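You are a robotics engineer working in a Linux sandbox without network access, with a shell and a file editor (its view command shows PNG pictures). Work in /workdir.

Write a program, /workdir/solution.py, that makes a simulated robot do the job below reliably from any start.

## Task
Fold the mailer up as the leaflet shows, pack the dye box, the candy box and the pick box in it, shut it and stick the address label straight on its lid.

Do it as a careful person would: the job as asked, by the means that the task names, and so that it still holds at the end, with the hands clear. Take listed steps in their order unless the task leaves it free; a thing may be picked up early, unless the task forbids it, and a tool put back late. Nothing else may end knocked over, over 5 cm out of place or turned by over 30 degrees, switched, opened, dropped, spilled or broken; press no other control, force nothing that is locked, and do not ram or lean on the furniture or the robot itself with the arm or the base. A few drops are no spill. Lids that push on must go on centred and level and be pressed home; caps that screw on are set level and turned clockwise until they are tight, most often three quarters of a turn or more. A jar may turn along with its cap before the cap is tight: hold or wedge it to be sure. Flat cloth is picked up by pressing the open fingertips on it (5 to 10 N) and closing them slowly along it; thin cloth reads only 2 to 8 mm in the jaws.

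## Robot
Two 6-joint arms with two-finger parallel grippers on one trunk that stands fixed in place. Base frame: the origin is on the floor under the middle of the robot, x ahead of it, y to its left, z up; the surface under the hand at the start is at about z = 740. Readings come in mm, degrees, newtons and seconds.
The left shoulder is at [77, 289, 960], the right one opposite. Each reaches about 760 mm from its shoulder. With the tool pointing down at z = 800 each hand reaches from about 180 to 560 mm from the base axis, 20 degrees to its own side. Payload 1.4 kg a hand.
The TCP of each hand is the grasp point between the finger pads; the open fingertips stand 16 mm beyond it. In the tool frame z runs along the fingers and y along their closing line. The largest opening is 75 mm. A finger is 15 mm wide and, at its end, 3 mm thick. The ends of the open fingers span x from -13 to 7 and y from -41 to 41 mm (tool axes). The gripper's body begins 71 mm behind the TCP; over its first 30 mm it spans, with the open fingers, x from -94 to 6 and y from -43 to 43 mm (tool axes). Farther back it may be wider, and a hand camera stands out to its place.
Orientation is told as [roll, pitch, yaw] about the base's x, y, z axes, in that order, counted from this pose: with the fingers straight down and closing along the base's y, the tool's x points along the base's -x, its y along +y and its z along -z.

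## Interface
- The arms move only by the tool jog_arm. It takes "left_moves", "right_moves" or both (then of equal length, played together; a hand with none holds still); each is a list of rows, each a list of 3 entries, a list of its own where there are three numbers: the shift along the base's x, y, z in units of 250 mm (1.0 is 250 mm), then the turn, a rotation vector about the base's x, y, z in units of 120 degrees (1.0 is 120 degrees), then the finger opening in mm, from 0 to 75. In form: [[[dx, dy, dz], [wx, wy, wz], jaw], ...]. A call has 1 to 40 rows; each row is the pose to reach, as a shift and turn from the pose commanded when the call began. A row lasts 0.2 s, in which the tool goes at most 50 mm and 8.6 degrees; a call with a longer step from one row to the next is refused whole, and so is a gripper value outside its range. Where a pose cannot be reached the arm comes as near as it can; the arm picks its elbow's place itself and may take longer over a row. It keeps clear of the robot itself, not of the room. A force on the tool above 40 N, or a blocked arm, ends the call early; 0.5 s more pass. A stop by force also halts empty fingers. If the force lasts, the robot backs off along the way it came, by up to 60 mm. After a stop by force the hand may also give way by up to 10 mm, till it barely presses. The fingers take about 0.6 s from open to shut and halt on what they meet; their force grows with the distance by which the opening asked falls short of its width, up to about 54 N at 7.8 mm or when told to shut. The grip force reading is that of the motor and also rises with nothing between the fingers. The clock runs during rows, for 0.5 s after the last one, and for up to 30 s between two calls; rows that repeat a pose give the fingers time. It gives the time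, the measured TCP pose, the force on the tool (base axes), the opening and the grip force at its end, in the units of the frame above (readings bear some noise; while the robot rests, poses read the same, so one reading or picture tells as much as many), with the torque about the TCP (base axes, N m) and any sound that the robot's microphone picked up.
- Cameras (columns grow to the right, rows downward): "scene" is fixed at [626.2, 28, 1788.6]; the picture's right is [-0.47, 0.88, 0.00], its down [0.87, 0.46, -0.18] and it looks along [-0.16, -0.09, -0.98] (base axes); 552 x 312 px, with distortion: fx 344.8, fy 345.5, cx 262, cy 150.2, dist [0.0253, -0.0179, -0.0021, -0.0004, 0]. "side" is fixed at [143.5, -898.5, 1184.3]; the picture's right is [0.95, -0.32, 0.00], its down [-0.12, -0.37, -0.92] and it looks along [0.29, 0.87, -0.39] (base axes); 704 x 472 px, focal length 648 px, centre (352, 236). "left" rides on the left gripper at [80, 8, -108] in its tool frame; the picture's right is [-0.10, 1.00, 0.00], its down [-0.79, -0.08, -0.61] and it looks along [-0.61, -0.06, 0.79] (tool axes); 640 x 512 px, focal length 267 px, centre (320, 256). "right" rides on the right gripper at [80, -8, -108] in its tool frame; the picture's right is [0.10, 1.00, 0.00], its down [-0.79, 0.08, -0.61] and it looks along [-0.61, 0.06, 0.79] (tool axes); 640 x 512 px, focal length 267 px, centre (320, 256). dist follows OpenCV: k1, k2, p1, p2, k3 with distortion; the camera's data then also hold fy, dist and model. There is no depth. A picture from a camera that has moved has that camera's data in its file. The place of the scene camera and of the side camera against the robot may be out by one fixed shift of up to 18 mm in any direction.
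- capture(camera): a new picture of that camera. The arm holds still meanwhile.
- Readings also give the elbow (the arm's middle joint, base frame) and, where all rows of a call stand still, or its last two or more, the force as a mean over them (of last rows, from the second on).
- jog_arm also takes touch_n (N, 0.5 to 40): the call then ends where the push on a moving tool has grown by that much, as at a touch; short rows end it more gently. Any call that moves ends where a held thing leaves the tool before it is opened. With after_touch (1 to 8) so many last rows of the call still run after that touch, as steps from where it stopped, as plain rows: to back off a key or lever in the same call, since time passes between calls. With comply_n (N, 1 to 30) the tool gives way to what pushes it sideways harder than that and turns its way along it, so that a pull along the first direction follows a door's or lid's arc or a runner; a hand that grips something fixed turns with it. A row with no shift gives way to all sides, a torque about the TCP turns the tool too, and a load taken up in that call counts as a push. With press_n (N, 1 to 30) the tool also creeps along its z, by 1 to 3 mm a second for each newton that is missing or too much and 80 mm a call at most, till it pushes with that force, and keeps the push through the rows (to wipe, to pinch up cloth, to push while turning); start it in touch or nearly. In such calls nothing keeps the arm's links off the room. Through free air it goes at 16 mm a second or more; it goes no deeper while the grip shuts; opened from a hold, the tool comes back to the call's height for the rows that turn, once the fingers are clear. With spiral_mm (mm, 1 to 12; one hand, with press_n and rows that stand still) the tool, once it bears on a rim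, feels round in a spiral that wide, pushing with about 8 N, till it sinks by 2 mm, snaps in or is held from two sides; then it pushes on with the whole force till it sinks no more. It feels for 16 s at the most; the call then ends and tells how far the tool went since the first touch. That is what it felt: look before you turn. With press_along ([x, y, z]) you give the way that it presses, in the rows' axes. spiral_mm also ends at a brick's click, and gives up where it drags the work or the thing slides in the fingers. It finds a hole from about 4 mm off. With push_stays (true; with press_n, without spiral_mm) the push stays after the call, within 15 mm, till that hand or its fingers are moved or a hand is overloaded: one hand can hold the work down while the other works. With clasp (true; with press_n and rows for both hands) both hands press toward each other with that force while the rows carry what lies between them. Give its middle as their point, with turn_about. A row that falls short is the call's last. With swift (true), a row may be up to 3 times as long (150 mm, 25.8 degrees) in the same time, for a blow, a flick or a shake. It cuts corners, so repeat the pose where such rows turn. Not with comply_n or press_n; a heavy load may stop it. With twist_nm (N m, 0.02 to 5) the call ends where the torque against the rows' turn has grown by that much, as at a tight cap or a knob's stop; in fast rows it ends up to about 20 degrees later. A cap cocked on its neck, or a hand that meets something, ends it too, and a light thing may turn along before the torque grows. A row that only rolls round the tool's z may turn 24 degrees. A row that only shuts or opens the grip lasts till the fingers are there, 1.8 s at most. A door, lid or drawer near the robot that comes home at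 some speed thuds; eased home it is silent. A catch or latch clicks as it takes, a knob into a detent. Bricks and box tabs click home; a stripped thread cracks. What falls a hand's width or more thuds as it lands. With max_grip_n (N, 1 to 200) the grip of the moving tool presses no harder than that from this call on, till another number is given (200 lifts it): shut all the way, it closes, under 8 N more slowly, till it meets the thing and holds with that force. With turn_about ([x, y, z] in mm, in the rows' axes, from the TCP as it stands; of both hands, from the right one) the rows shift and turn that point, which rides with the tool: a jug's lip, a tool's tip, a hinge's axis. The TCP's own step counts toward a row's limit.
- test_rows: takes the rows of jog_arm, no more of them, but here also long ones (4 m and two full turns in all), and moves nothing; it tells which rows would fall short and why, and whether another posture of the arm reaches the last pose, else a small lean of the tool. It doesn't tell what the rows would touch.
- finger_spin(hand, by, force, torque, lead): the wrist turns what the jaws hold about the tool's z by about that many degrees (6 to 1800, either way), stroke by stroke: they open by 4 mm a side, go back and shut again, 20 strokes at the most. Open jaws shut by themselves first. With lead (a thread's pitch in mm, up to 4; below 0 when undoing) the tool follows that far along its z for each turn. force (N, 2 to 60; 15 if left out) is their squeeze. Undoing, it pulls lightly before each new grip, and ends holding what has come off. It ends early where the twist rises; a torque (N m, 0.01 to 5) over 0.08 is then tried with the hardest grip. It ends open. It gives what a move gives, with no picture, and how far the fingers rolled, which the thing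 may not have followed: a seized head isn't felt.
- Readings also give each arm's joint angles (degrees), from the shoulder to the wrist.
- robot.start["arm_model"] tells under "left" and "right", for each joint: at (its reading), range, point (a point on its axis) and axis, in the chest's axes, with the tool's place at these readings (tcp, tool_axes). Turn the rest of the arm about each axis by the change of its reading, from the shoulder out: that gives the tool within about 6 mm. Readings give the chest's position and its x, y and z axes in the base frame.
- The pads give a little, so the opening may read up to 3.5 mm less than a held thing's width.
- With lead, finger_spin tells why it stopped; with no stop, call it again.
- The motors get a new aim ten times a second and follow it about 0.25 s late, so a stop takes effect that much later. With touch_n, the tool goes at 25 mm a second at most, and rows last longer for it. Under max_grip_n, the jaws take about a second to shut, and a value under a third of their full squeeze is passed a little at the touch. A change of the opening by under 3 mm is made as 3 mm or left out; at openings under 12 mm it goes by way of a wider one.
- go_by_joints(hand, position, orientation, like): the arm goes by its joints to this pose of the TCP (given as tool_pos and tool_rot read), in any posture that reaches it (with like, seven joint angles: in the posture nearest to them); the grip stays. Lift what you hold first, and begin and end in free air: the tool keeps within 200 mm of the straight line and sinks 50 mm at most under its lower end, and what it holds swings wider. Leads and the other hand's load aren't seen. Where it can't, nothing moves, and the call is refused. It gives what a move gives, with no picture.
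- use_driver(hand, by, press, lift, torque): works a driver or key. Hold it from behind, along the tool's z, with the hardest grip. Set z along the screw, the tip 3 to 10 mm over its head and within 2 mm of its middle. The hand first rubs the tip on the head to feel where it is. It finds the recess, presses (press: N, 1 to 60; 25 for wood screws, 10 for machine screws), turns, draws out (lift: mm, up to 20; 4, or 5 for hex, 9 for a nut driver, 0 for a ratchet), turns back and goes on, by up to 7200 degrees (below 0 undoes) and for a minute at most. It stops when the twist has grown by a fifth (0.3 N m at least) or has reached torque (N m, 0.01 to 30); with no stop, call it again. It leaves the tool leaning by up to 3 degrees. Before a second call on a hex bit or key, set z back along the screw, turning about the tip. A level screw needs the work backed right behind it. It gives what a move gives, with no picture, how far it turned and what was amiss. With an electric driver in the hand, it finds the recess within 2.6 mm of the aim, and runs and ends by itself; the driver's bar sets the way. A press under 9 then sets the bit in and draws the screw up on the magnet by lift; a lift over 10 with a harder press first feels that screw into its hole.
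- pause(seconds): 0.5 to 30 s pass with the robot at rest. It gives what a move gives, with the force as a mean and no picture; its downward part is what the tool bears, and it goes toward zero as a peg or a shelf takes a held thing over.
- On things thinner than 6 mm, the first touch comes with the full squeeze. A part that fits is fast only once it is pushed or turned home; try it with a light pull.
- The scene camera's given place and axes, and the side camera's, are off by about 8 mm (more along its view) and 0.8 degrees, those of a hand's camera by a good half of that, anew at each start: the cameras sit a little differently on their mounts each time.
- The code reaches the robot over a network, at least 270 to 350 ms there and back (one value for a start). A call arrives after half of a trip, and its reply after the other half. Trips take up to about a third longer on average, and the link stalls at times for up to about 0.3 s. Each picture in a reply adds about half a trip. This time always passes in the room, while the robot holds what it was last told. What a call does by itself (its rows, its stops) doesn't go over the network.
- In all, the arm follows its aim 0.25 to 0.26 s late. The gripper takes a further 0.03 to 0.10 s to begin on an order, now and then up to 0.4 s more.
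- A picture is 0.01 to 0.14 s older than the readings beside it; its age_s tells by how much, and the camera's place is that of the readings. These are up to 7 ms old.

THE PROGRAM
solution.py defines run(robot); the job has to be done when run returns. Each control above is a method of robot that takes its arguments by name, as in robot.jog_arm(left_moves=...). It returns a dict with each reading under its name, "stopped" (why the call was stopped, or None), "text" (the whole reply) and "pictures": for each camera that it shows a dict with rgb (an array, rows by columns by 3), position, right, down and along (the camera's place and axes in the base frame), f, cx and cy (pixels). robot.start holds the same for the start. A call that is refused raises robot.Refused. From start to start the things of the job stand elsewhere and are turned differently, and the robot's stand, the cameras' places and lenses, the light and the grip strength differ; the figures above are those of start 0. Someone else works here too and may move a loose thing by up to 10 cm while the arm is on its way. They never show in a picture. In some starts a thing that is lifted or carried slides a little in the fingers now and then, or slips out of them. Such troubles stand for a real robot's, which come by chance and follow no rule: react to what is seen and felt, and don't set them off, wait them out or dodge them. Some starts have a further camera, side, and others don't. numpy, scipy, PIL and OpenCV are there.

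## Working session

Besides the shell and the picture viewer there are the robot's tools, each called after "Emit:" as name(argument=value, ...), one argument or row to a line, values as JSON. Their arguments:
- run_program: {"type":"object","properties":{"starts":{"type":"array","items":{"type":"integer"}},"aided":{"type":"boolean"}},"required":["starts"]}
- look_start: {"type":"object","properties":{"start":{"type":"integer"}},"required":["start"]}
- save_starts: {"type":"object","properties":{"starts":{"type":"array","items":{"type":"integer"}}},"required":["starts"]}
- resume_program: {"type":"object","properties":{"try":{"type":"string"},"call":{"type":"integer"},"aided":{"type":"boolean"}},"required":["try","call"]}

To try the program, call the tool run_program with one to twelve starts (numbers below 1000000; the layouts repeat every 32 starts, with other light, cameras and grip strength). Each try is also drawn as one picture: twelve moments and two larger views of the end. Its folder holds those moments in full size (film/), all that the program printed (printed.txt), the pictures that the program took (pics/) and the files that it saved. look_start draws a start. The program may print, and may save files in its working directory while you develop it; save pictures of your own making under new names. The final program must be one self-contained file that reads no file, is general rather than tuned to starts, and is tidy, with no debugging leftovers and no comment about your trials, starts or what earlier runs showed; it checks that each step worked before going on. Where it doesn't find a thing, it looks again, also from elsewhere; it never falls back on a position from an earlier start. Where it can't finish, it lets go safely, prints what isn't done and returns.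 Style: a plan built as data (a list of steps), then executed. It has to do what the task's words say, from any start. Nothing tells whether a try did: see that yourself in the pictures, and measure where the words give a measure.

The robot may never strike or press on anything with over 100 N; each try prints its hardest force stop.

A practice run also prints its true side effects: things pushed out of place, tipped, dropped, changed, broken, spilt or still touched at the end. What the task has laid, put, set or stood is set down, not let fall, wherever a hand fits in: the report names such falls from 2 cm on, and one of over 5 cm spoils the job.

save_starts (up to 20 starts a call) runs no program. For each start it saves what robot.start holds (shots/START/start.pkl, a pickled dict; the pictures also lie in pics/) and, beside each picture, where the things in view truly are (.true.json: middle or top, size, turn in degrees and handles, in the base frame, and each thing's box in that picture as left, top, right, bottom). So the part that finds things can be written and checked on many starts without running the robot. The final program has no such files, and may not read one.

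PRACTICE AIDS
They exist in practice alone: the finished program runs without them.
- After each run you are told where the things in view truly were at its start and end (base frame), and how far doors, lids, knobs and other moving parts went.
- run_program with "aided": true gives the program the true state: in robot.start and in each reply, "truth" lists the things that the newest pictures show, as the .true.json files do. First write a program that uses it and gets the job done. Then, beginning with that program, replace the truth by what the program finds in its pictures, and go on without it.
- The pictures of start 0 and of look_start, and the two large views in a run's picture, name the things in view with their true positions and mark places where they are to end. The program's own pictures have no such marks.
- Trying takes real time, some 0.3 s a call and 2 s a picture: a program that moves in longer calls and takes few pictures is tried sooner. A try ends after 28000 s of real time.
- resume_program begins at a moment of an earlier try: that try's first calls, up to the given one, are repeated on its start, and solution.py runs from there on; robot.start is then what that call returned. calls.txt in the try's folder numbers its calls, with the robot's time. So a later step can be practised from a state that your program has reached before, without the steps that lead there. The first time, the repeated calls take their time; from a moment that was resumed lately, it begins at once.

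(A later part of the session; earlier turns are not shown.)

Emit:
run_program(
  starts=[65,68,71,74,76,77,78,80,81,85,94,95],
  aided=true,
)

```text
start 65: the program ran to its end; ended at 254 s after 137 calls; force stops 0; side effects: none; picture: runs/136_start65/film.png
truly, at the start (base frame, mm): mailer middle [521.0, -17.0, 741.0], turned 122.0 degrees; dye box middle [288.0, 94.0, 748.0], turned 103.0 degrees; mailer inside top [517.0, -19.0, 743.0], turned 122.0 degrees; candy box middle [382.0, 253.0, 748.0], turned -131.0 degrees; pick box middle [309.0, -342.0, 748.0], turned 108.0 degrees; address label middle [439.0, -350.0, 815.0], turned -115.0 degrees; mailer left lid wing middle [426.0, -216.0, 741.0], turned to 0.0 degrees (shut 90.0, open 0.0); mailer tuck flap middle [288.0, -164.0, 741.0], turned to -0.0 degrees (shut 90.0, open 0.0); mailer lid middle [363.0, -116.0, 741.0], turned to -0.0 degrees (shut 90.0, open 0.0); label feeder middle [471.0, -365.0, 777.0], turned -115.0 degrees; mailer left back ear middle [510.0, -173.0, 741.0], turned to 0.0 degrees (shut 90.0, open 0.0); mailer right lid wing middle [300.0, -16.0, 741.0], turned to 0.0 degrees (shut 90.0, open 0.0); mailer right back ear middle [375.0, 41.0, 741.0], turned to 0.0 degrees (shut 90.0, open 0.0); mailer back wall middle [441.0, -67.0, 741.0], turned to -0.0 degrees (shut 90.0, open 0.0); mailer right inner wall middle [406.0, 165.0, 741.0], turned to 0.0 degrees (shut 90.0, open 0.0); mailer right wall top middle [426.0, 133.0, 741.0], turned to 0.0 degrees (shut 90.0, open 0.0)
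truly, at the end (base frame, mm): mailer middle [521.0, -17.0, 741.0], turned 122.0 degrees; dye box middle [288.0, 94.0, 748.0], turned 103.0 degrees; mailer inside top [517.0, -19.0, 743.0], turned 122.0 degrees; candy box middle [382.0, 253.0, 748.0], turned -131.0 degrees; pick box middle [309.0, -342.0, 748.0], turned 108.0 degrees; address label middle [439.0, -350.0, 815.0], turned -115.0 degrees; fresh egg middle [340.0, 356.0, 772.0], turned -90.0 degrees; fresh egg middle [268.0, 356.0, 772.0], turned -90.0 degrees; fresh egg middle [340.0, 418.0, 772.0], turned -90.0 degrees; fresh egg middle [268.0, 418.0, 772.0], turned -90.0 degrees; pulp tray middle [304.0, 418.0, 749.0], turned -90.0 degrees; label feeder middle [471.0, -365.0, 777.0], turned -115.0 degrees; fresh egg middle [340.0, 480.0, 772.0], turned -90.0 degrees; fresh egg middle [268.0, 480.0, 772.0], turned -90.0 degrees; cooker lid middle [487.0, 428.0, 778.0], turned -88.0 degrees; mailer left lid wing middle [426.0, -216.0, 741.0], turned to 0.0 degrees (shut 90.0, open 0.0)
truly, parts that move: mailer left lid wing turns from 90 (shut) to 0 (open) degrees: 0 at the start, 0 to 0 on the way, 0 at the end; mailer tuck flap turns from 90 (shut) to 0 (open) degrees: -0 at the start, -0 to -0 on the way, -0 at the end; mailer lid turns from 90 (shut) to 0 (open) degrees: -0 at the start, -0 to -0 on the way, -0 at the end; mailer left back ear turns from 90 (shut) to 0 (open) degrees: 0 at the start, 0 to 0 on the way, 0 at the end; mailer right lid wing turns from 90 (shut) to 0 (open) degrees: 0 at the start, 0 to 0 on the way, 0 at the end; mailer right back ear turns from 90 (shut) to 0 (open) degrees: 0 at the start, 0 to 0 on the way, 0 at the end; mailer back wall turns from 90 (shut) to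 0 (open) degrees: -0 at the start, -0 to -0 on the way, -0 at the end; mailer right inner wall turns from 90 (shut) to 0 (open) degrees: 0 at the start, 0 to 0 on the way, 0 at the end
0 survey n45 t76 M 511,-17,122 d-10,-0,-0 
Could not lay the blank out: the dye box cannot be set aside
   n 80 ['lay_out:1642', 'park_boxes:2115', 'park_box:2089']
Could not lay the blank out: the dye box cannot be set aside
   n 125 ['lay_out:1642', 'park_boxes:2115', 'park_box:2089']
FAILED 1 n 135 RuntimeError('step') []
end M 511,-17,122 d-10,-0,-0  real 324

start 68: the program ran to its end; ended at 1555 s after 713 calls; force stops 0; side effects: none; picture: runs/136_start68/film.png
truly, at the start (base frame, mm): mailer middle [340.0, -74.0, 741.0], turned -57.0 degrees; dye box middle [239.0, 252.0, 748.0], turned -1.0 degrees; mailer inside top [343.0, -72.0, 743.0], turned -57.0 degrees; candy box middle [354.0, 263.0, 748.0], turned 7.0 degrees; pick box middle [340.0, -382.0, 748.0], turned 66.0 degrees; address label middle [516.0, -380.0, 815.0], turned -90.0 degrees; mailer left back ear middle [350.0, 82.0, 741.0], turned to 0.0 degrees (shut 90.0, open 0.0); mailer left outer wall middle [265.0, 42.0, 741.0], turned to -0.0 degrees (shut 90.0, open 0.0); mailer left wall top middle [244.0, 75.0, 741.0], turned to 0.0 degrees (shut 90.0, open 0.0); mailer left inner wall middle [224.0, 106.0, 741.0], turned to 0.0 degrees (shut 90.0, open 0.0); mailer left lid wing middle [433.0, 126.0, 741.0], turned to 0.0 degrees (shut 90.0, open 0.0); mailer back wall middle [419.0, -24.0, 741.0], turned to -0.0 degrees (shut 90.0, open 0.0); mailer left front ear middle [194.0, -18.0, 741.0], turned to -0.0 degrees (shut 90.0, open 0.0); mailer right front ear middle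 [330.0, -231.0, 741.0], turned to -0.0 degrees (shut 90.0, open 0.0); mailer lid middle [497.0, 26.0, 741.0], turned to -0.0 degrees (shut 90.0, open 0.0); mailer right outer wall middle [414.0, -191.0, 741.0], turned to -0.0 degrees (shut 90.0, open 0.0)
truly, at the end (base frame, mm): mailer middle [523.0, -111.0, 741.0], turned -103.0 degrees; dye box middle [520.0, -112.0, 751.0], turned 168.0 degrees; mailer inside top [527.0, -112.0, 743.0], turned -103.0 degrees; candy box middle [523.0, -112.0, 767.0], turned -12.0 degrees; pick box middle [524.0, -116.0, 782.0], turned -12.0 degrees; address label middle [516.0, -380.0, 815.0], turned -90.0 degrees; fresh egg middle [290.0, 356.0, 772.0], turned -90.0 degrees; fresh egg middle [290.0, 418.0, 772.0], turned -90.0 degrees; fresh egg middle [218.0, 356.0, 772.0], turned -90.0 degrees; fresh egg middle [218.0, 418.0, 772.0], turned -90.0 degrees; cooker lid middle [437.0, 428.0, 778.0], turned -88.0 degrees; fresh egg middle [290.0, 480.0, 772.0], turned -90.0 degrees; pulp tray middle [254.0, 418.0, 749.0], turned -90.0 degrees; fresh egg middle [218.0, 480.0, 772.0], turned -90.0 degrees; mailer right lid wing middle [498.0, -201.0, 823.0], turned to 88.5 degrees (shut 90.0, open 0.0); mailer right wall top middle [501.0, -209.0, 812.0], turned to 80.4 degrees (shut 90.0, open 0.0)
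truly, parts that move: mailer left back ear turns from 90 (shut) to 0 (open) degrees: 0 at the start, 0 to 158.8 on the way, 89.5 at the end; mailer left outer wall turns from 90 (shut) to 0 (open) degrees: -0 at the start, -1.1 to 90.1 on the way, 89.7 at the end; mailer left wall top turns from 90 (shut) to 0 (open) degrees: 0 at the start, -1.5 to 98.1 on the way, 82.4 at the end; mailer left inner wall turns from 90 (shut) to 0 (open) degrees: 0 at the start, 0 to 105.5 on the way, 97 at the end; mailer left lid wing turns from 90 (shut) to 0 (open) degrees: 0 at the start, 0 to 159.5 on the way, 88.5 at the end; mailer back wall turns from 90 (shut) to 0 (open) degrees: -0 at the start, -8.1 to 91.1 on the way, 91.1 at the end; mailer left front ear turns from 90 (shut) to 0 (open) degrees: -0 at the start, -45 to 157.2 on the way, 89.5 at the end; mailer right front ear turns from 90 (shut) to 0 (open) degrees: -0 at the start, -45 to 157.1 on the way, 89.5 at the end
0 survey n51 t85 M 343,-79,-58 d3,-5,-1 
1 lay_out n143 t283 M 348,2,-80 d6,-4,-1 RBE=69
2 fold_back_ear n161 t317 M 348,2,-80 d6,-4,-1 RBE=88
3 crease_inner_wall n175 t344 M 345,1,-79 d4,-5,-0 RIW=18
   look 48 n 231 share 0.86 LBE 94/87
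   look 49 n 235 share 0.88 LBE 92/87
4 fold_back_ear n235 t465 M 343,2,-82 d6,-5,0 LBE=87
5 crease_inner_wall n248 t490 M 338,-1,-83 d3,-6,-1 LIW=18
6 crease_front_wall n269 t540 M 350,1,-84 d4,-6,-1 
7 fold_front_wall n312 t657 M 364,36,-89 d6,-3,0 RFE=-24 FW=84
8 fold_front_ear n329 t704 M 362,34,-89 d4,-5,-0 RFE=88 LFE=-24
9 fold_front_ear n346 t750 M 361,34,-89 d4,-5,0 LFE=88
10 raise_back_wall n353 t765 M 359,36,-89 d2,-3,-0 
11 raise_back_wall n364 t786 M 360,38,-89 d3,-4,-0 BW=28
12 raise_back_wall n375 t806 M 361,38,-89 d3,-4,-1 BW=56 RBE=91
13 set_back_wall_upright n377 t809 M 369,38,-89 d4,-4,0 BW=87
14 fold_right_wall n391 t842 M 371,37,-89 d4,-5,0 
15 fold_left_wall n424 t912 M 403,-90,-102 d-28,-4,-12 ROW=90 RWT=80 RIW=100
16 pack_box n446 t958 M 402,-98,-101 d2,-7,-1 LOW=90 LWT=82 LIW=98
17 pack_box n468 t1005 M 402,-98,-101 d2,-7,-1 
18 pack_box n491 t1053 M 402,-96,-100 d2,-5,-0 
19 fold_wing n513 t1107 M 404,-94,-100 d4,-6,-0 RLW=88
20 fold_wing n535 t1162 M 401,-96,-101 d2,-5,-1 
21 fold_flap n564 t1232 M 400,-100,-100 d0,-8,-1 LLW=88
   look 99 n 569 share 0.80 L -1/nan TF 89/84
   look 100 n 587 share 0.54 L 51/50
   look 106 n 619 share 0.54 L 57/56
Could not shut the lid: the lid does not stay shut
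   n 632 ['shut_lid:2342']
   look 114 n 672 share 0.52 L 55/54
   look 117 n 688 share 0.53 L 56/54
Could not shut the lid: the lid does not stay shut
   n 701 ['shut_lid:2342']
FAILED 22 n 711 RuntimeError('step') []
end M 504,-116,-103 d-19,-5,0 RFE=90 LLW=89 ROW=90 RWT=80 FW=91 RIW=99 LOW=90 LBE=90 LWT=82 BW=90 LIW=97 LFE=90 L=64 RBE=90 RLW=88 TF=66 real 2155

start 71: the program ran to its end; ended at 244 s after 133 calls; force stops 0; side effects: none; picture: runs/136_start71/film.png
truly, at the start (base frame, mm): mailer middle [313.0, -97.0, 741.0], turned -90.0 degrees; dye box middle [461.0, 221.0, 748.0], turned 178.0 degrees; mailer inside top [317.0, -97.0, 743.0], turned -90.0 degrees; candy box middle [470.0, 99.0, 748.0], turned -95.0 degrees; pick box middle [462.0, -398.0, 748.0], turned -116.0 degrees; address label middle [569.0, -409.0, 815.0], turned -86.0 degrees; fresh egg middle [268.0, 430.0, 772.0], turned -90.0 degrees; fresh egg middle [268.0, 368.0, 772.0], turned -90.0 degrees; fresh egg middle [340.0, 430.0, 772.0], turned -90.0 degrees; fresh egg middle [340.0, 368.0, 772.0], turned -90.0 degrees; fresh egg middle [268.0, 306.0, 772.0], turned -90.0 degrees; pulp tray middle [304.0, 368.0, 749.0], turned -90.0 degrees; fresh egg middle [340.0, 306.0, 772.0], turned -90.0 degrees; rack handle middle [257.0, 505.0, 762.0], turned -90.0 degrees; water beaker middle [382.0, 488.0, 773.0], turned -90.0 degrees; mailer right outer wall middle [312.0, -235.0, 741.0], turned to -0.0 degrees (shut 90.0, open 0.0)
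truly, at the end (base frame, mm): mailer middle [313.0, -97.0, 741.0], turned -90.0 degrees; dye box middle [461.0, 221.0, 748.0], turned 178.0 degrees; mailer inside top [317.0, -97.0, 743.0], turned -90.0 degrees; candy box middle [470.0, 99.0, 748.0], turned -95.0 degrees; pick box middle [462.0, -398.0, 748.0], turned -116.0 degrees; address label middle [569.0, -409.0, 815.0], turned -86.0 degrees; fresh egg middle [340.0, 306.0, 772.0], turned -90.0 degrees; fresh egg middle [340.0, 368.0, 772.0], turned -90.0 degrees; fresh egg middle [268.0, 306.0, 772.0], turned -90.0 degrees; fresh egg middle [268.0, 368.0, 772.0], turned -90.0 degrees; fresh egg middle [340.0, 430.0, 772.0], turned -90.0 degrees; pulp tray middle [304.0, 368.0, 749.0], turned -90.0 degrees; fresh egg middle [268.0, 430.0, 772.0], turned -90.0 degrees; mailer right inner wall middle [311.0, -311.0, 741.0], turned to 0.0 degrees (shut 90.0, open 0.0); mailer right wall top middle [312.0, -273.0, 741.0], turned to 0.0 degrees (shut 90.0, open 0.0); cooker lid middle [487.0, 378.0, 778.0], turned -88.0 degrees
truly, parts that move: mailer right outer wall turns from 90 (shut) to 0 (open) degrees: -0 at the start, -0 to -0 on the way, -0 at the end; mailer right wall top turns from 90 (shut) to 0 (open) degrees: 0 at the start, 0 to 0 on the way, 0 at the end; mailer right back ear turns from 90 (shut) to 0 (open) degrees: 0 at the start, 0 to 0 on the way, 0 at the end; mailer right inner wall turns from 90 (shut) to 0 (open) degrees: 0 at the start, 0 to 0 on the way, 0 at the end; mailer right lid wing turns from 90 (shut) to 0 (open) degrees: 0 at the start, 0 to 0 on the way, 0 at the end; mailer left outer wall turns from 90 (shut) to 0 (open) degrees: -0 at the start, -0 to -0 on the way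, -0 at the end; mailer left back ear turns from 90 (shut) to 0 (open) degrees: 0 at the start, 0 to 0 on the way, 0 at the end; mailer back wall turns from 90 (shut) to 0 (open) degrees: -0 at the start, -0 to -0 on the way, -0 at the end
0 survey n47 t77 M 309,-92,-90 d-4,5,0 
Could not lay the blank out: the dye box cannot be set aside
   n 79 ['lay_out:1642', 'park_boxes:2115', 'park_box:2089']
Could not lay the blank out: the dye box cannot be set aside
   n 121 ['lay_out:1642', 'park_boxes:2115', 'park_box:2089']
FAILED 1 n 131 RuntimeError('step') []
end M 309,-92,-90 d-4,5,0  real 317

start 74: the program ran to its end; ended at 1552 s after 700 calls; force stops 0; side effects: none; picture: runs/136_start74/film.png
truly, at the start (base frame, mm): mailer middle [358.0, -62.0, 741.0], turned -99.0 degrees; dye box middle [394.0, 256.0, 748.0], turned -81.0 degrees; mailer inside top [362.0, -63.0, 743.0], turned -99.0 degrees; candy box middle [494.0, 225.0, 748.0], turned 2.0 degrees; pick box middle [413.0, -400.0, 748.0], turned 53.0 degrees; address label middle [598.0, -321.0, 815.0], turned -117.0 degrees; mailer left front ear middle [287.0, 78.0, 741.0], turned to -0.0 degrees (shut 90.0, open 0.0); mailer left wall top middle [387.0, 112.0, 741.0], turned to 0.0 degrees (shut 90.0, open 0.0); mailer left outer wall middle [381.0, 74.0, 741.0], turned to -0.0 degrees (shut 90.0, open 0.0); mailer left inner wall middle [393.0, 149.0, 741.0], turned to 0.0 degrees (shut 90.0, open 0.0); mailer right wall top middle [329.0, -237.0, 741.0], turned to 0.0 degrees (shut 90.0, open 0.0); mailer right outer wall middle [335.0, -199.0, 741.0], turned to -0.0 degrees (shut 90.0, open 0.0); mailer right inner wall middle [323.0, -274.0, 741.0], turned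 to 0.0 degrees (shut 90.0, open 0.0); mailer right front ear middle [246.0, -172.0, 741.0], turned to -0.0 degrees (shut 90.0, open 0.0); mailer right back ear middle [429.0, -202.0, 741.0], turned to 0.0 degrees (shut 90.0, open 0.0); mailer front wall middle [266.0, -47.0, 741.0], turned to 0.0 degrees (shut 90.0, open 0.0)
truly, at the end (base frame, mm): address label middle [405.0, -73.0, 811.0], turned -98.0 degrees; fresh egg middle [318.0, 356.0, 772.0], turned -90.0 degrees; fresh egg middle [390.0, 356.0, 772.0], turned -90.0 degrees; fresh egg middle [318.0, 418.0, 772.0], turned -90.0 degrees; fresh egg middle [390.0, 418.0, 772.0], turned -90.0 degrees; pulp tray middle [354.0, 418.0, 749.0], turned -90.0 degrees; mailer right wall top middle [391.0, -171.0, 812.0], turned to 82.4 degrees (shut 90.0, open 0.0); fresh egg middle [318.0, 480.0, 772.0], turned -90.0 degrees; fresh egg middle [390.0, 480.0, 772.0], turned -90.0 degrees; mailer right outer wall middle [390.0, -174.0, 777.0], turned to 89.7 degrees (shut 90.0, open 0.0); mailer right lid wing middle [393.0, -163.0, 783.0], turned to 89.2 degrees (shut 90.0, open 0.0); mailer right inner wall middle [391.0, -167.0, 778.0], turned to 96.9 degrees (shut 90.0, open 0.0); rack handle middle [307.0, 555.0, 762.0], turned -90.0 degrees; cooker lid middle [537.0, 428.0, 778.0], turned -88.0 degrees; mailer lid middle [405.0, -72.0, 809.0], turned to 91.3 degrees (shut 90.0, open 0.0); mailer front wall middle [345.0, -64.0, 776.0], turned to 89.3 degrees (shut 90.0, open 0.0)
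truly, parts that move: mailer left front ear turns from 90 (shut) to 0 (open) degrees: -0 at the start, -45.1 to 156.6 on the way, 89.5 at the end; mailer left wall top turns from 90 (shut) to 0 (open) degrees: 0 at the start, -1.1 to 98.2 on the way, 85.7 at the end; mailer left outer wall turns from 90 (shut) to 0 (open) degrees: -0 at the start, -0.3 to 90.3 on the way, 89.6 at the end; mailer left inner wall turns from 90 (shut) to 0 (open) degrees: 0 at the start, 0 to 105.4 on the way, 93.7 at the end; mailer right wall top turns from 90 (shut) to 0 (open) degrees: 0 at the start, -0.2 to 97.6 on the way, 82.4 at the end; mailer right outer wall turns from 90 (shut) to 0 (open) degrees: -0 at the start, -0.5 to 90.3 on the way, 89.7 at the end; mailer right inner wall turns from 90 (shut) to 0 (open) degrees: 0 at the start, 0 to 99.2 on the way, 96.9 at the end; mailer right front ear turns from 90 (shut) to 0 (open) degrees: -0 at the start, -45.1 to 157.6 on the way, 89.5 at the end
0 survey n49 t85 M 351,-63,-100 d-7,-1,-1 
1 lay_out n162 t334 M 392,-56,-89 d-5,-2,-0 LBE=70
2 fold_back_ear n224 t462 M 391,-49,-88 d-5,1,0 RBE=88
3 crease_inner_wall n238 t490 M 389,-51,-88 d-6,-1,-1 RIW=16
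4 fold_back_ear n257 t528 M 390,-53,-88 d-5,-3,-1 LBE=86
5 crease_inner_wall n271 t556 M 387,-53,-88 d-7,-2,0 LIW=18
6 crease_front_wall n293 t607 M 396,-50,-89 d-5,-1,-0 
7 fold_front_wall n351 t756 M 390,-43,-92 d-4,1,-1 RFE=-24 FW=84
8 fold_front_ear n370 t807 M 390,-46,-91 d-5,-2,-0 RFE=88 LFE=-24
9 fold_front_ear n387 t853 M 391,-45,-92 d-5,0,-1 LFE=88
10 raise_back_wall n394 t868 M 388,-47,-92 d-8,-2,-1 
11 raise_back_wall n405 t889 M 389,-46,-92 d-8,-0,-1 LBE=90 BW=28
12 raise_back_wall n416 t910 M 392,-45,-92 d-8,1,-1 BW=57
13 set_back_wall_upright n418 t913 M 401,-47,-92 d-9,-0,-1 BW=87
14 fold_right_wall n431 t944 M 404,-48,-92 d-6,-1,-1 
15 fold_left_wall n470 t1023 M 393,-75,-99 d-36,1,-9 RWT=81 ROW=90 RIW=99
16 pack_box n492 t1071 M 396,-73,-98 d-8,-2,-0 LOW=90 LWT=86 LIW=94
17 pack_box n514 t1120 M 397,-73,-98 d-7,-2,-0 
18 pack_box n537 t1168 M 397,-71,-98 d-7,0,-0 
19 fold_wing n559 t1226 M 401,-71,-97 d-6,-2,-0 RLW=87
20 fold_wing n581 t1281 M 398,-74,-99 d-8,-1,-1 
21 fold_flap n610 t1355 M 399,-77,-98 d-6,-4,-1 LLW=87
22 shut_lid n634 t1417 M 398,-75,-98 d-6,-3,-0 L=91 TF=89
23 take_label n644 t1444 M 398,-75,-98 d-6,-3,-0 
24 stick_label n663 t1488 M 397,-73,-98 d-7,-1,0 
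   look 108 n 665 share 0.43 
   look 109 n 667 share 0.49 
   find_label_over p110 (([2.4, 0.9], 3.0), 'true', (([0.9, 1.1], 0.0), 812.0))
25 press_label n698 t1551 M 399,-72,-99 d-5,0,-1 
end M 399,-72,-99 d-5,0,-1 RWT=82 ROW=90 RIW=97 RFE=90 RBE=90 RLW=89 LOW=90 LFE=90 LWT=86 FW=89 LBE=90 LIW=94 BW=91 LLW=89 L=91 TF=88 real 2181

start 76: the program ran to its end; ended at 1057 s after 518 calls; force stops 0; side effects: candy box was let fall 5 cm into its place; picture: runs/136_start76/film.png
truly, at the start (base frame, mm): mailer middle [309.0, -67.0, 741.0], turned -104.0 degrees; dye box middle [260.0, 243.0, 748.0], turned 75.0 degrees; mailer inside top [313.0, -68.0, 743.0], turned -104.0 degrees; candy box middle [500.0, 174.0, 748.0], turned 101.0 degrees; pick box middle [354.0, -398.0, 748.0], turned -79.0 degrees; address label middle [518.0, -306.0, 815.0], turned -90.0 degrees; mailer right back ear middle [368.0, -212.0, 741.0], turned to 0.0 degrees (shut 90.0, open 0.0); mailer left wall top middle [353.0, 105.0, 741.0], turned to 0.0 degrees (shut 90.0, open 0.0); mailer left outer wall middle [343.0, 67.0, 741.0], turned to -0.0 degrees (shut 90.0, open 0.0); mailer left inner wall middle [362.0, 141.0, 741.0], turned to 0.0 degrees (shut 90.0, open 0.0); mailer right outer wall middle [276.0, -201.0, 741.0], turned to -0.0 degrees (shut 90.0, open 0.0); mailer left front ear middle [250.0, 78.0, 741.0], turned to -0.0 degrees (shut 90.0, open 0.0); mailer right wall top middle [266.0, -238.0, 741.0], turned to 0.0 degrees (shut 90.0, open 0.0); mailer right inner wall middle [257.0, -275.0, 741.0], turned to 0.0 degrees (shut 90.0, open 0.0); mailer right lid wing middle [461.0, -227.0, 741.0], turned to 0.0 degrees (shut 90.0, open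 0.0); mailer left back ear middle [430.0, 33.0, 741.0], turned to 0.0 degrees (shut 90.0, open 0.0)
truly, at the end (base frame, mm): mailer middle [398.0, -88.0, 741.0], turned -101.0 degrees; dye box middle [397.0, -84.0, 751.0], turned -9.0 degrees; mailer inside top [402.0, -89.0, 743.0], turned -101.0 degrees; candy box middle [485.0, 251.0, 748.0], turned 83.0 degrees; pick box middle [354.0, -398.0, 748.0], turned -79.0 degrees; address label middle [518.0, -306.0, 815.0], turned -90.0 degrees; mailer right lid wing middle [434.0, -216.0, 869.0], turned to 0.8 degrees (shut 90.0, open 0.0); fresh egg middle [290.0, 356.0, 772.0], turned -90.0 degrees; fresh egg middle [290.0, 418.0, 772.0], turned -90.0 degrees; mailer right wall top middle [379.0, -186.0, 812.0], turned to 80.5 degrees (shut 90.0, open 0.0); fresh egg middle [218.0, 356.0, 772.0], turned -90.0 degrees; fresh egg middle [218.0, 418.0, 772.0], turned -90.0 degrees; mailer right outer wall middle [378.0, -189.0, 777.0], turned to 89.7 degrees (shut 90.0, open 0.0); cooker lid middle [439.0, 432.0, 778.0], turned -88.0 degrees; fresh egg middle [290.0, 480.0, 772.0], turned -90.0 degrees; mailer right front ear middle [346.0, -180.0, 775.0], turned to 89.5 degrees (shut 90.0, open 0.0)
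truly, parts that move: mailer right back ear turns from 90 (shut) to 0 (open) degrees: 0 at the start, 0 to 159.7 on the way, 89.5 at the end; mailer left wall top turns from 90 (shut) to 0 (open) degrees: 0 at the start, -1.7 to 98 on the way, 81.4 at the end; mailer left outer wall turns from 90 (shut) to 0 (open) degrees: -0 at the start, -3.2 to 90.3 on the way, 89.7 at the end; mailer left inner wall turns from 90 (shut) to 0 (open) degrees: 0 at the start, 0 to 106.1 on the way, 97.9 at the end; mailer right outer wall turns from 90 (shut) to 0 (open) degrees: -0 at the start, -0.3 to 90.3 on the way, 89.7 at the end; mailer left front ear turns from 90 (shut) to 0 (open) degrees: -0 at the start, -45.1 to 157.5 on the way, 89.5 at the end; mailer right wall top turns from 90 (shut) to 0 (open) degrees: 0 at the start, -1.4 to 97.7 on the way, 80.5 at the end; mailer right inner wall turns from 90 (shut) to 0 (open) degrees: 0 at the start, 0 to 100.2 on the way, 98.8 at the end
0 survey n51 t81 M 311,-69,-104 d2,-2,-0 
1 lay_out n154 t293 M 348,16,-81 d1,-3,0 LBE=68
2 fold_back_ear n216 t414 M 348,13,-79 d3,-2,-1 RBE=88
3 crease_inner_wall n229 t440 M 344,11,-77 d3,-3,-0 RIW=19
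4 fold_back_ear n247 t475 M 343,11,-77 d2,-3,-0 LBE=87
5 crease_inner_wall n260 t500 M 340,10,-78 d2,-2,-0 LIW=18
6 crease_front_wall n282 t548 M 346,8,-79 d3,-3,0 
7 fold_front_wall n326 t665 M 363,61,-89 d3,-0,0 RFE=-24 FW=84
8 fold_front_ear n344 t712 M 360,58,-90 d2,-3,-1 RFE=88 LFE=-24
9 fold_front_ear n361 t757 M 358,60,-89 d2,-1,-0 LFE=88
10 raise_back_wall n368 t771 M 357,60,-89 d1,-1,-0 
11 raise_back_wall n379 t792 M 360,60,-89 d3,-4,-0 BW=28 LBE=90
12 raise_back_wall n390 t813 M 358,62,-90 d0,-1,-0 BW=55
13 set_back_wall_upright n392 t816 M 365,60,-90 d3,-3,-0 BW=87
14 fold_right_wall n405 t844 M 365,61,-90 d3,-2,-0 
15 fold_left_wall n436 t908 M 397,-90,-102 d1,-1,-12 ROW=90 RWT=80 RIW=100 BW=90
16 pack_box n458 t953 M 399,-91,-102 d1,-3,-1 LOW=90 LWT=81 LIW=98
Could not pack the candy box: the candy box is not to be found
   n 487 ['pack_box:2177', 'park_box:2079', 'look_for_box:1929']
Could not pack the candy box: the candy box is not to be found
   n 506 ['pack_box:2177', 'park_box:2079', 'look_for_box:1929']
FAILED 17 n 516 RuntimeError('step') []
end M 400,-90,-102 d2,-2,-1 RBE=90 ROW=90 RWT=80 RIW=99 BW=89 RFE=90 LOW=90 LFE=90 LWT=81 FW=89 LBE=90 LIW=98 real 1479

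start 77: the program ran to its end; ended at 1456 s after 683 calls; force stops 0; side effects: none; picture: runs/136_start77/film.png
truly, at the start (base frame, mm): mailer middle [318.0, -29.0, 741.0], turned -107.0 degrees; dye box middle [301.0, 263.0, 748.0], turned -6.0 degrees; mailer inside top [322.0, -30.0, 743.0], turned -107.0 degrees; candy box middle [534.0, 268.0, 748.0], turned -99.0 degrees; pick box middle [375.0, -296.0, 748.0], turned -152.0 degrees; address label middle [583.0, -328.0, 815.0], turned -71.0 degrees; mailer right outer wall middle [278.0, -162.0, 741.0], turned to -0.0 degrees (shut 90.0, open 0.0); mailer right wall top middle [268.0, -198.0, 741.0], turned to 0.0 degrees (shut 90.0, open 0.0); mailer right inner wall middle [257.0, -235.0, 741.0], turned to 0.0 degrees (shut 90.0, open 0.0); mailer right back ear middle [371.0, -176.0, 741.0], turned to 0.0 degrees (shut 90.0, open 0.0); mailer left front ear middle [265.0, 119.0, 741.0], turned to -0.0 degrees (shut 90.0, open 0.0); mailer right front ear middle [193.0, -124.0, 741.0], turned to -0.0 degrees (shut 90.0, open 0.0); mailer front wall middle [228.0, -2.0, 741.0], turned to 0.0 degrees (shut 90.0, open 0.0); mailer left outer wall middle [357.0, 104.0, 741.0], turned to -0.0 degrees (shut 90.0, open 0.0); mailer left wall top middle [368.0, 141.0, 741.0], turned to 0.0 degrees (shut 90.0, open 0.0); mailer back wall middle [408.0, -56.0, 741.0], turned to -0.0 degrees (shut 90.0, open 0.0)
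truly, at the end (base frame, mm): address label middle [347.0, -86.0, 813.0], turned 134.0 degrees; fresh egg middle [340.0, 406.0, 772.0], turned -90.0 degrees; fresh egg middle [268.0, 406.0, 772.0], turned -90.0 degrees; fresh egg middle [340.0, 468.0, 772.0], turned -90.0 degrees; fresh egg middle [268.0, 468.0, 772.0], turned -90.0 degrees; pulp tray middle [304.0, 468.0, 749.0], turned -90.0 degrees; mailer right wall top middle [389.0, -143.0, 812.0], turned to 82.9 degrees (shut 90.0, open 0.0); fresh egg middle [340.0, 530.0, 772.0], turned -90.0 degrees; mailer right outer wall middle [389.0, -146.0, 777.0], turned to 89.6 degrees (shut 90.0, open 0.0); mailer right lid wing middle [391.0, -135.0, 783.0], turned to 89.2 degrees (shut 90.0, open 0.0); mailer right inner wall middle [389.0, -139.0, 778.0], turned to 96.5 degrees (shut 90.0, open 0.0); fresh egg middle [268.0, 530.0, 772.0], turned -90.0 degrees; cooker lid middle [487.0, 478.0, 778.0], turned -88.0 degrees; water beaker middle [382.0, 588.0, 773.0], turned -90.0 degrees; mailer left wall top middle [395.0, 58.0, 812.0], turned to 82.8 degrees (shut 90.0, open 0.0); rack handle middle [257.0, 605.0, 762.0], turned -90.0 degrees
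truly, parts that move: mailer right outer wall turns from 90 (shut) to 0 (open) degrees: -0 at the start, -0.9 to 90.3 on the way, 89.6 at the end; mailer right wall top turns from 90 (shut) to 0 (open) degrees: 0 at the start, -1.3 to 97.9 on the way, 82.9 at the end; mailer right inner wall turns from 90 (shut) to 0 (open) degrees: 0 at the start, 0 to 110.7 on the way, 96.5 at the end; mailer right back ear turns from 90 (shut) to 0 (open) degrees: 0 at the start, 0 to 158.8 on the way, 89.5 at the end; mailer left front ear turns from 90 (shut) to 0 (open) degrees: -0 at the start, -45.7 to 157.8 on the way, 89.5 at the end; mailer right front ear turns from 90 (shut) to 0 (open) degrees: -0 at the start, -45.7 to 157.2 on the way, 89.5 at the end; mailer front wall turns from 90 (shut) to 0 (open) degrees: 0 at the start, 0 to 152.7 on the way, 89.4 at the end; mailer left outer wall turns from 90 (shut) to 0 (open) degrees: -0 at the start, -0.7 to 90.3 on the way, 89.6 at the end
0 survey n51 t86 M 322,-28,-106 d4,1,1 
1 lay_out n143 t275 M 393,-42,-91 d6,1,1 LBE=70
2 fold_back_ear n204 t399 M 394,-38,-91 d5,2,-0 RBE=88
3 crease_inner_wall n218 t426 M 392,-39,-91 d3,2,0 RIW=18
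4 fold_back_ear n236 t461 M 394,-40,-91 d5,1,0 LBE=86
5 crease_inner_wall n250 t487 M 392,-38,-91 d4,2,0 LIW=17
   look 52 n 252 share 0.88 LBE 95/87
6 crease_front_wall n270 t534 M 404,-41,-90 d4,2,1 FW=28
7 fold_front_wall n329 t685 M 396,-38,-92 d4,1,-0 RFE=-25 FW=83
8 fold_front_ear n348 t735 M 394,-38,-92 d3,1,-0 RFE=88 LFE=-24
9 fold_front_ear n365 t780 M 395,-36,-92 d5,3,-0 LFE=88
10 raise_back_wall n372 t795 M 392,-37,-92 d2,2,-0 
11 raise_back_wall n383 t816 M 392,-36,-92 d2,2,1 LBE=90 BW=28
12 raise_back_wall n394 t837 M 397,-34,-93 d3,3,-0 BW=56
13 set_back_wall_upright n396 t839 M 405,-36,-93 d1,2,1 BW=87
14 fold_right_wall n418 t885 M 407,-37,-93 d1,2,1 
15 fold_left_wall n451 t952 M 396,-34,-90 d-17,7,2 ROW=90 RWT=83 RIW=97 LFE=74 FW=90
16 pack_box n473 t996 M 398,-41,-91 d3,0,-0 LIW=97 LWT=83 LOW=90 LFE=90
17 pack_box n495 t1044 M 398,-41,-91 d3,0,-0 
18 pack_box n522 t1095 M 399,-39,-91 d4,2,0 
19 fold_wing n544 t1148 M 399,-38,-90 d3,1,1 RLW=87
20 fold_wing n568 t1205 M 398,-41,-91 d3,2,0 
21 fold_flap n599 t1281 M 395,-43,-91 d2,0,-1 LLW=87
22 shut_lid n623 t1341 M 392,-41,-92 d2,0,-0 L=91 TF=88
23 take_label n633 t1368 M 392,-41,-92 d2,0,-0 
24 stick_label n651 t1411 M 392,-40,-92 d2,1,0 
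   find_label_over p111 (None, 'true', (([72.6, 41.6], 270.0), 872.0))
Could not press the label down: the label does not lie straight on the lid
   n 655 ['press_label:2432']
   look 113 n 667 share 0.37 
   look 113 n 667 share 0.37 
   look 114 n 669 share 0.45 
   find_label_over p115 (([42.3, -43.8], 42.0), 'true', (([44.5, -43.5], 226.0), 813.0))
Could not press the label down: the label does not lie straight on the lid
   n 671 ['press_label:2432']
FAILED 25 n 681 RuntimeError('step') []
end M 397,-40,-91 d5,3,1 LIW=96 ROW=90 RWT=83 RIW=96 RBE=90 LWT=83 RFE=90 RLW=89 LOW=90 LFE=90 FW=89 LBE=90 BW=91 LLW=89 L=91 TF=88 real 2035

start 78: the program ran to its end; ended at 1538 s after 724 calls; force stops 0; side effects: none; picture: runs/136_start78/film.png
truly, at the start (base frame, mm): mailer middle [476.0, -186.0, 741.0], turned 14.0 degrees; dye box middle [282.0, 76.0, 748.0], turned -79.0 degrees; mailer inside top [475.0, -182.0, 743.0], turned 14.0 degrees; candy box middle [692.0, 82.0, 748.0], turned 125.0 degrees; pick box middle [341.0, -442.0, 748.0], turned 95.0 degrees; address label middle [537.0, -398.0, 815.0], turned -88.0 degrees; mailer left lid wing middle [318.0, -32.0, 741.0], turned to 0.0 degrees (shut 90.0, open 0.0); mailer left back ear middle [331.0, -125.0, 741.0], turned to 0.0 degrees (shut 90.0, open 0.0); mailer tuck flap middle [412.0, 82.0, 741.0], turned to -0.0 degrees (shut 90.0, open 0.0); mailer lid middle [432.0, -4.0, 741.0], turned to -0.0 degrees (shut 90.0, open 0.0); mailer back wall middle [454.0, -94.0, 741.0], turned to -0.0 degrees (shut 90.0, open 0.0); mailer left outer wall middle [341.0, -218.0, 741.0], turned to -0.0 degrees (shut 90.0, open 0.0); mailer left wall top middle [304.0, -227.0, 741.0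], turned to -0.0 degrees (shut 90.0, open 0.0); mailer left inner wall middle [267.0, -236.0, 741.0], turned to -0.0 degrees (shut 90.0, open 0.0); mailer right lid wing middle [547.0, 23.0, 741.0], turned to 0.0 degrees (shut 90.0, open 0.0); fresh egg middle [318.0, 306.0, 772.0], turned -90.0 degrees
truly, at the end (base frame, mm): address label middle [413.0, -104.0, 811.0], turned -105.0 degrees; fresh egg middle [318.0, 306.0, 772.0], turned -90.0 degrees; fresh egg middle [318.0, 368.0, 772.0], turned -90.0 degrees; fresh egg middle [390.0, 306.0, 772.0], turned -90.0 degrees; fresh egg middle [390.0, 368.0, 772.0], turned -90.0 degrees; fresh egg middle [318.0, 430.0, 772.0], turned -90.0 degrees; pulp tray middle [354.0, 368.0, 749.0], turned -90.0 degrees; fresh egg middle [390.0, 430.0, 772.0], turned -90.0 degrees; mailer right wall top middle [389.0, -194.0, 812.0], turned to 81.0 degrees (shut 90.0, open 0.0); mailer right outer wall middle [388.0, -198.0, 777.0], turned to 89.7 degrees (shut 90.0, open 0.0); mailer right lid wing middle [392.0, -187.0, 783.0], turned to 89.2 degrees (shut 90.0, open 0.0); mailer right inner wall middle [390.0, -191.0, 778.0], turned to 98.3 degrees (shut 90.0, open 0.0); rack handle middle [307.0, 505.0, 762.0], turned -90.0 degrees; water beaker middle [432.0, 488.0, 773.0], turned -90.0 degrees; cooker lid middle [537.0, 378.0, 778.0], turned -88.0 degrees; mailer lid middle [414.0, -97.0, 809.0], turned to 91.2 degrees (shut 90.0, open 0.0)
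truly, parts that move: mailer left lid wing turns from 90 (shut) to 0 (open) degrees: 0 at the start, 0 to 160.9 on the way, 89.2 at the end; mailer left back ear turns from 90 (shut) to 0 (open) degrees: 0 at the start, 0 to 162.3 on the way, 89.5 at the end; mailer tuck flap turns from 90 (shut) to 0 (open) degrees: -0 at the start, -0.3 to 149.6 on the way, 88.4 at the end; mailer lid turns from 90 (shut) to 0 (open) degrees: -0 at the start, -11.4 to 91.2 on the way, 91.2 at the end; mailer back wall turns from 90 (shut) to 0 (open) degrees: -0 at the start, -10.5 to 91.1 on the way, 91.1 at the end; mailer left outer wall turns from 90 (shut) to 0 (open) degrees: -0 at the start, -2.2 to 90 on the way, 89.7 at the end; mailer left wall top turns from 90 (shut) to 0 (open) degrees: -0 at the start, -1.5 to 98.5 on the way, 81.7 at the end; mailer left inner wall turns from 90 (shut) to 0 (open) degrees: -0 at the start, -0 to 111.6 on the way, 97.6 at the end
0 survey n43 t71 M 477,-181,14 d1,5,-0 
   drag_box p23 ('candy box', 0, '616,73')
   drag_box p26 ('candy box', 1, '609,46')
1 lay_out n176 t354 M 440,-45,-99 d0,4,0 LBE=67
2 fold_back_ear n238 t476 M 440,-50,-96 d2,2,-0 RBE=88
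3 crease_inner_wall n252 t502 M 437,-48,-96 d-0,4,0 RIW=20
4 fold_back_ear n270 t537 M 437,-48,-96 d-0,4,0 LBE=90
5 crease_inner_wall n284 t562 M 435,-47,-96 d1,6,1 LIW=18
6 crease_front_wall n306 t612 M 442,-49,-97 d3,3,1 
7 fold_front_wall n349 t728 M 404,-6,-94 d2,5,0 FW=84 RFE=-25
8 fold_front_ear n367 t775 M 402,-9,-94 d1,2,1 LFE=-25 RFE=87
9 fold_front_ear n384 t820 M 402,-6,-94 d1,5,1 LFE=88
10 raise_back_wall n391 t834 M 399,-7,-95 d-2,4,0 
11 raise_back_wall n402 t854 M 400,-7,-95 d-1,4,0 BW=28
12 raise_back_wall n413 t874 M 403,-7,-95 d-0,4,-0 BW=58 RBE=90
13 set_back_wall_upright n415 t877 M 412,-10,-95 d-2,4,0 BW=86
14 fold_right_wall n429 t907 M 415,-11,-94 d-1,4,1 
15 fold_left_wall n464 t977 M 419,-98,-102 d0,24,-12 ROW=90 RWT=81 RIW=100
16 pack_box n500 t1050 M 418,-98,-102 d-1,3,0 LWT=81 LOW=90 LIW=98
17 pack_box n536 t1126 M 418,-98,-102 d-1,3,0 
18 pack_box n559 t1171 M 420,-96,-101 d1,5,1 
19 fold_wing n581 t1225 M 420,-94,-101 d0,4,1 RLW=89
20 fold_wing n603 t1276 M 417,-95,-103 d-1,5,0 
   look 103 n 613 share 0.52 L 1/-0 TF -1/nan
   look 104 n 615 share 0.53 L 1/-0 TF 0/nan
21 fold_flap n634 t1350 M 417,-103,-102 d0,-1,-0 LLW=89
22 shut_lid n658 t1407 M 415,-96,-104 d1,1,1 L=91 TF=88
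23 take_label n668 t1434 M 415,-96,-104 d1,1,1 
24 stick_label n687 t1477 M 413,-93,-104 d-1,4,1 
   look 114 n 689 share 0.44 
   look 115 n 691 share 0.45 
   find_label_over p116 (([5.6, 0.4], 0.0), 'true', (([7.0, 0.8], 0.0), 811.0))
25 press_label n722 t1536 M 416,-94,-105 d2,3,0 
end M 416,-94,-105 d2,3,0 FW=89 LFE=90 LWT=82 LOW=90 L=91 BW=91 LLW=89 TF=88 LBE=90 RLW=89 RBE=90 LIW=98 ROW=90 RFE=90 RWT=81 RIW=98 real 2107

start 80: the program ran to its end; ended at 1487 s after 696 calls; force stops 0; side effects: none; picture: runs/136_start80/film.png
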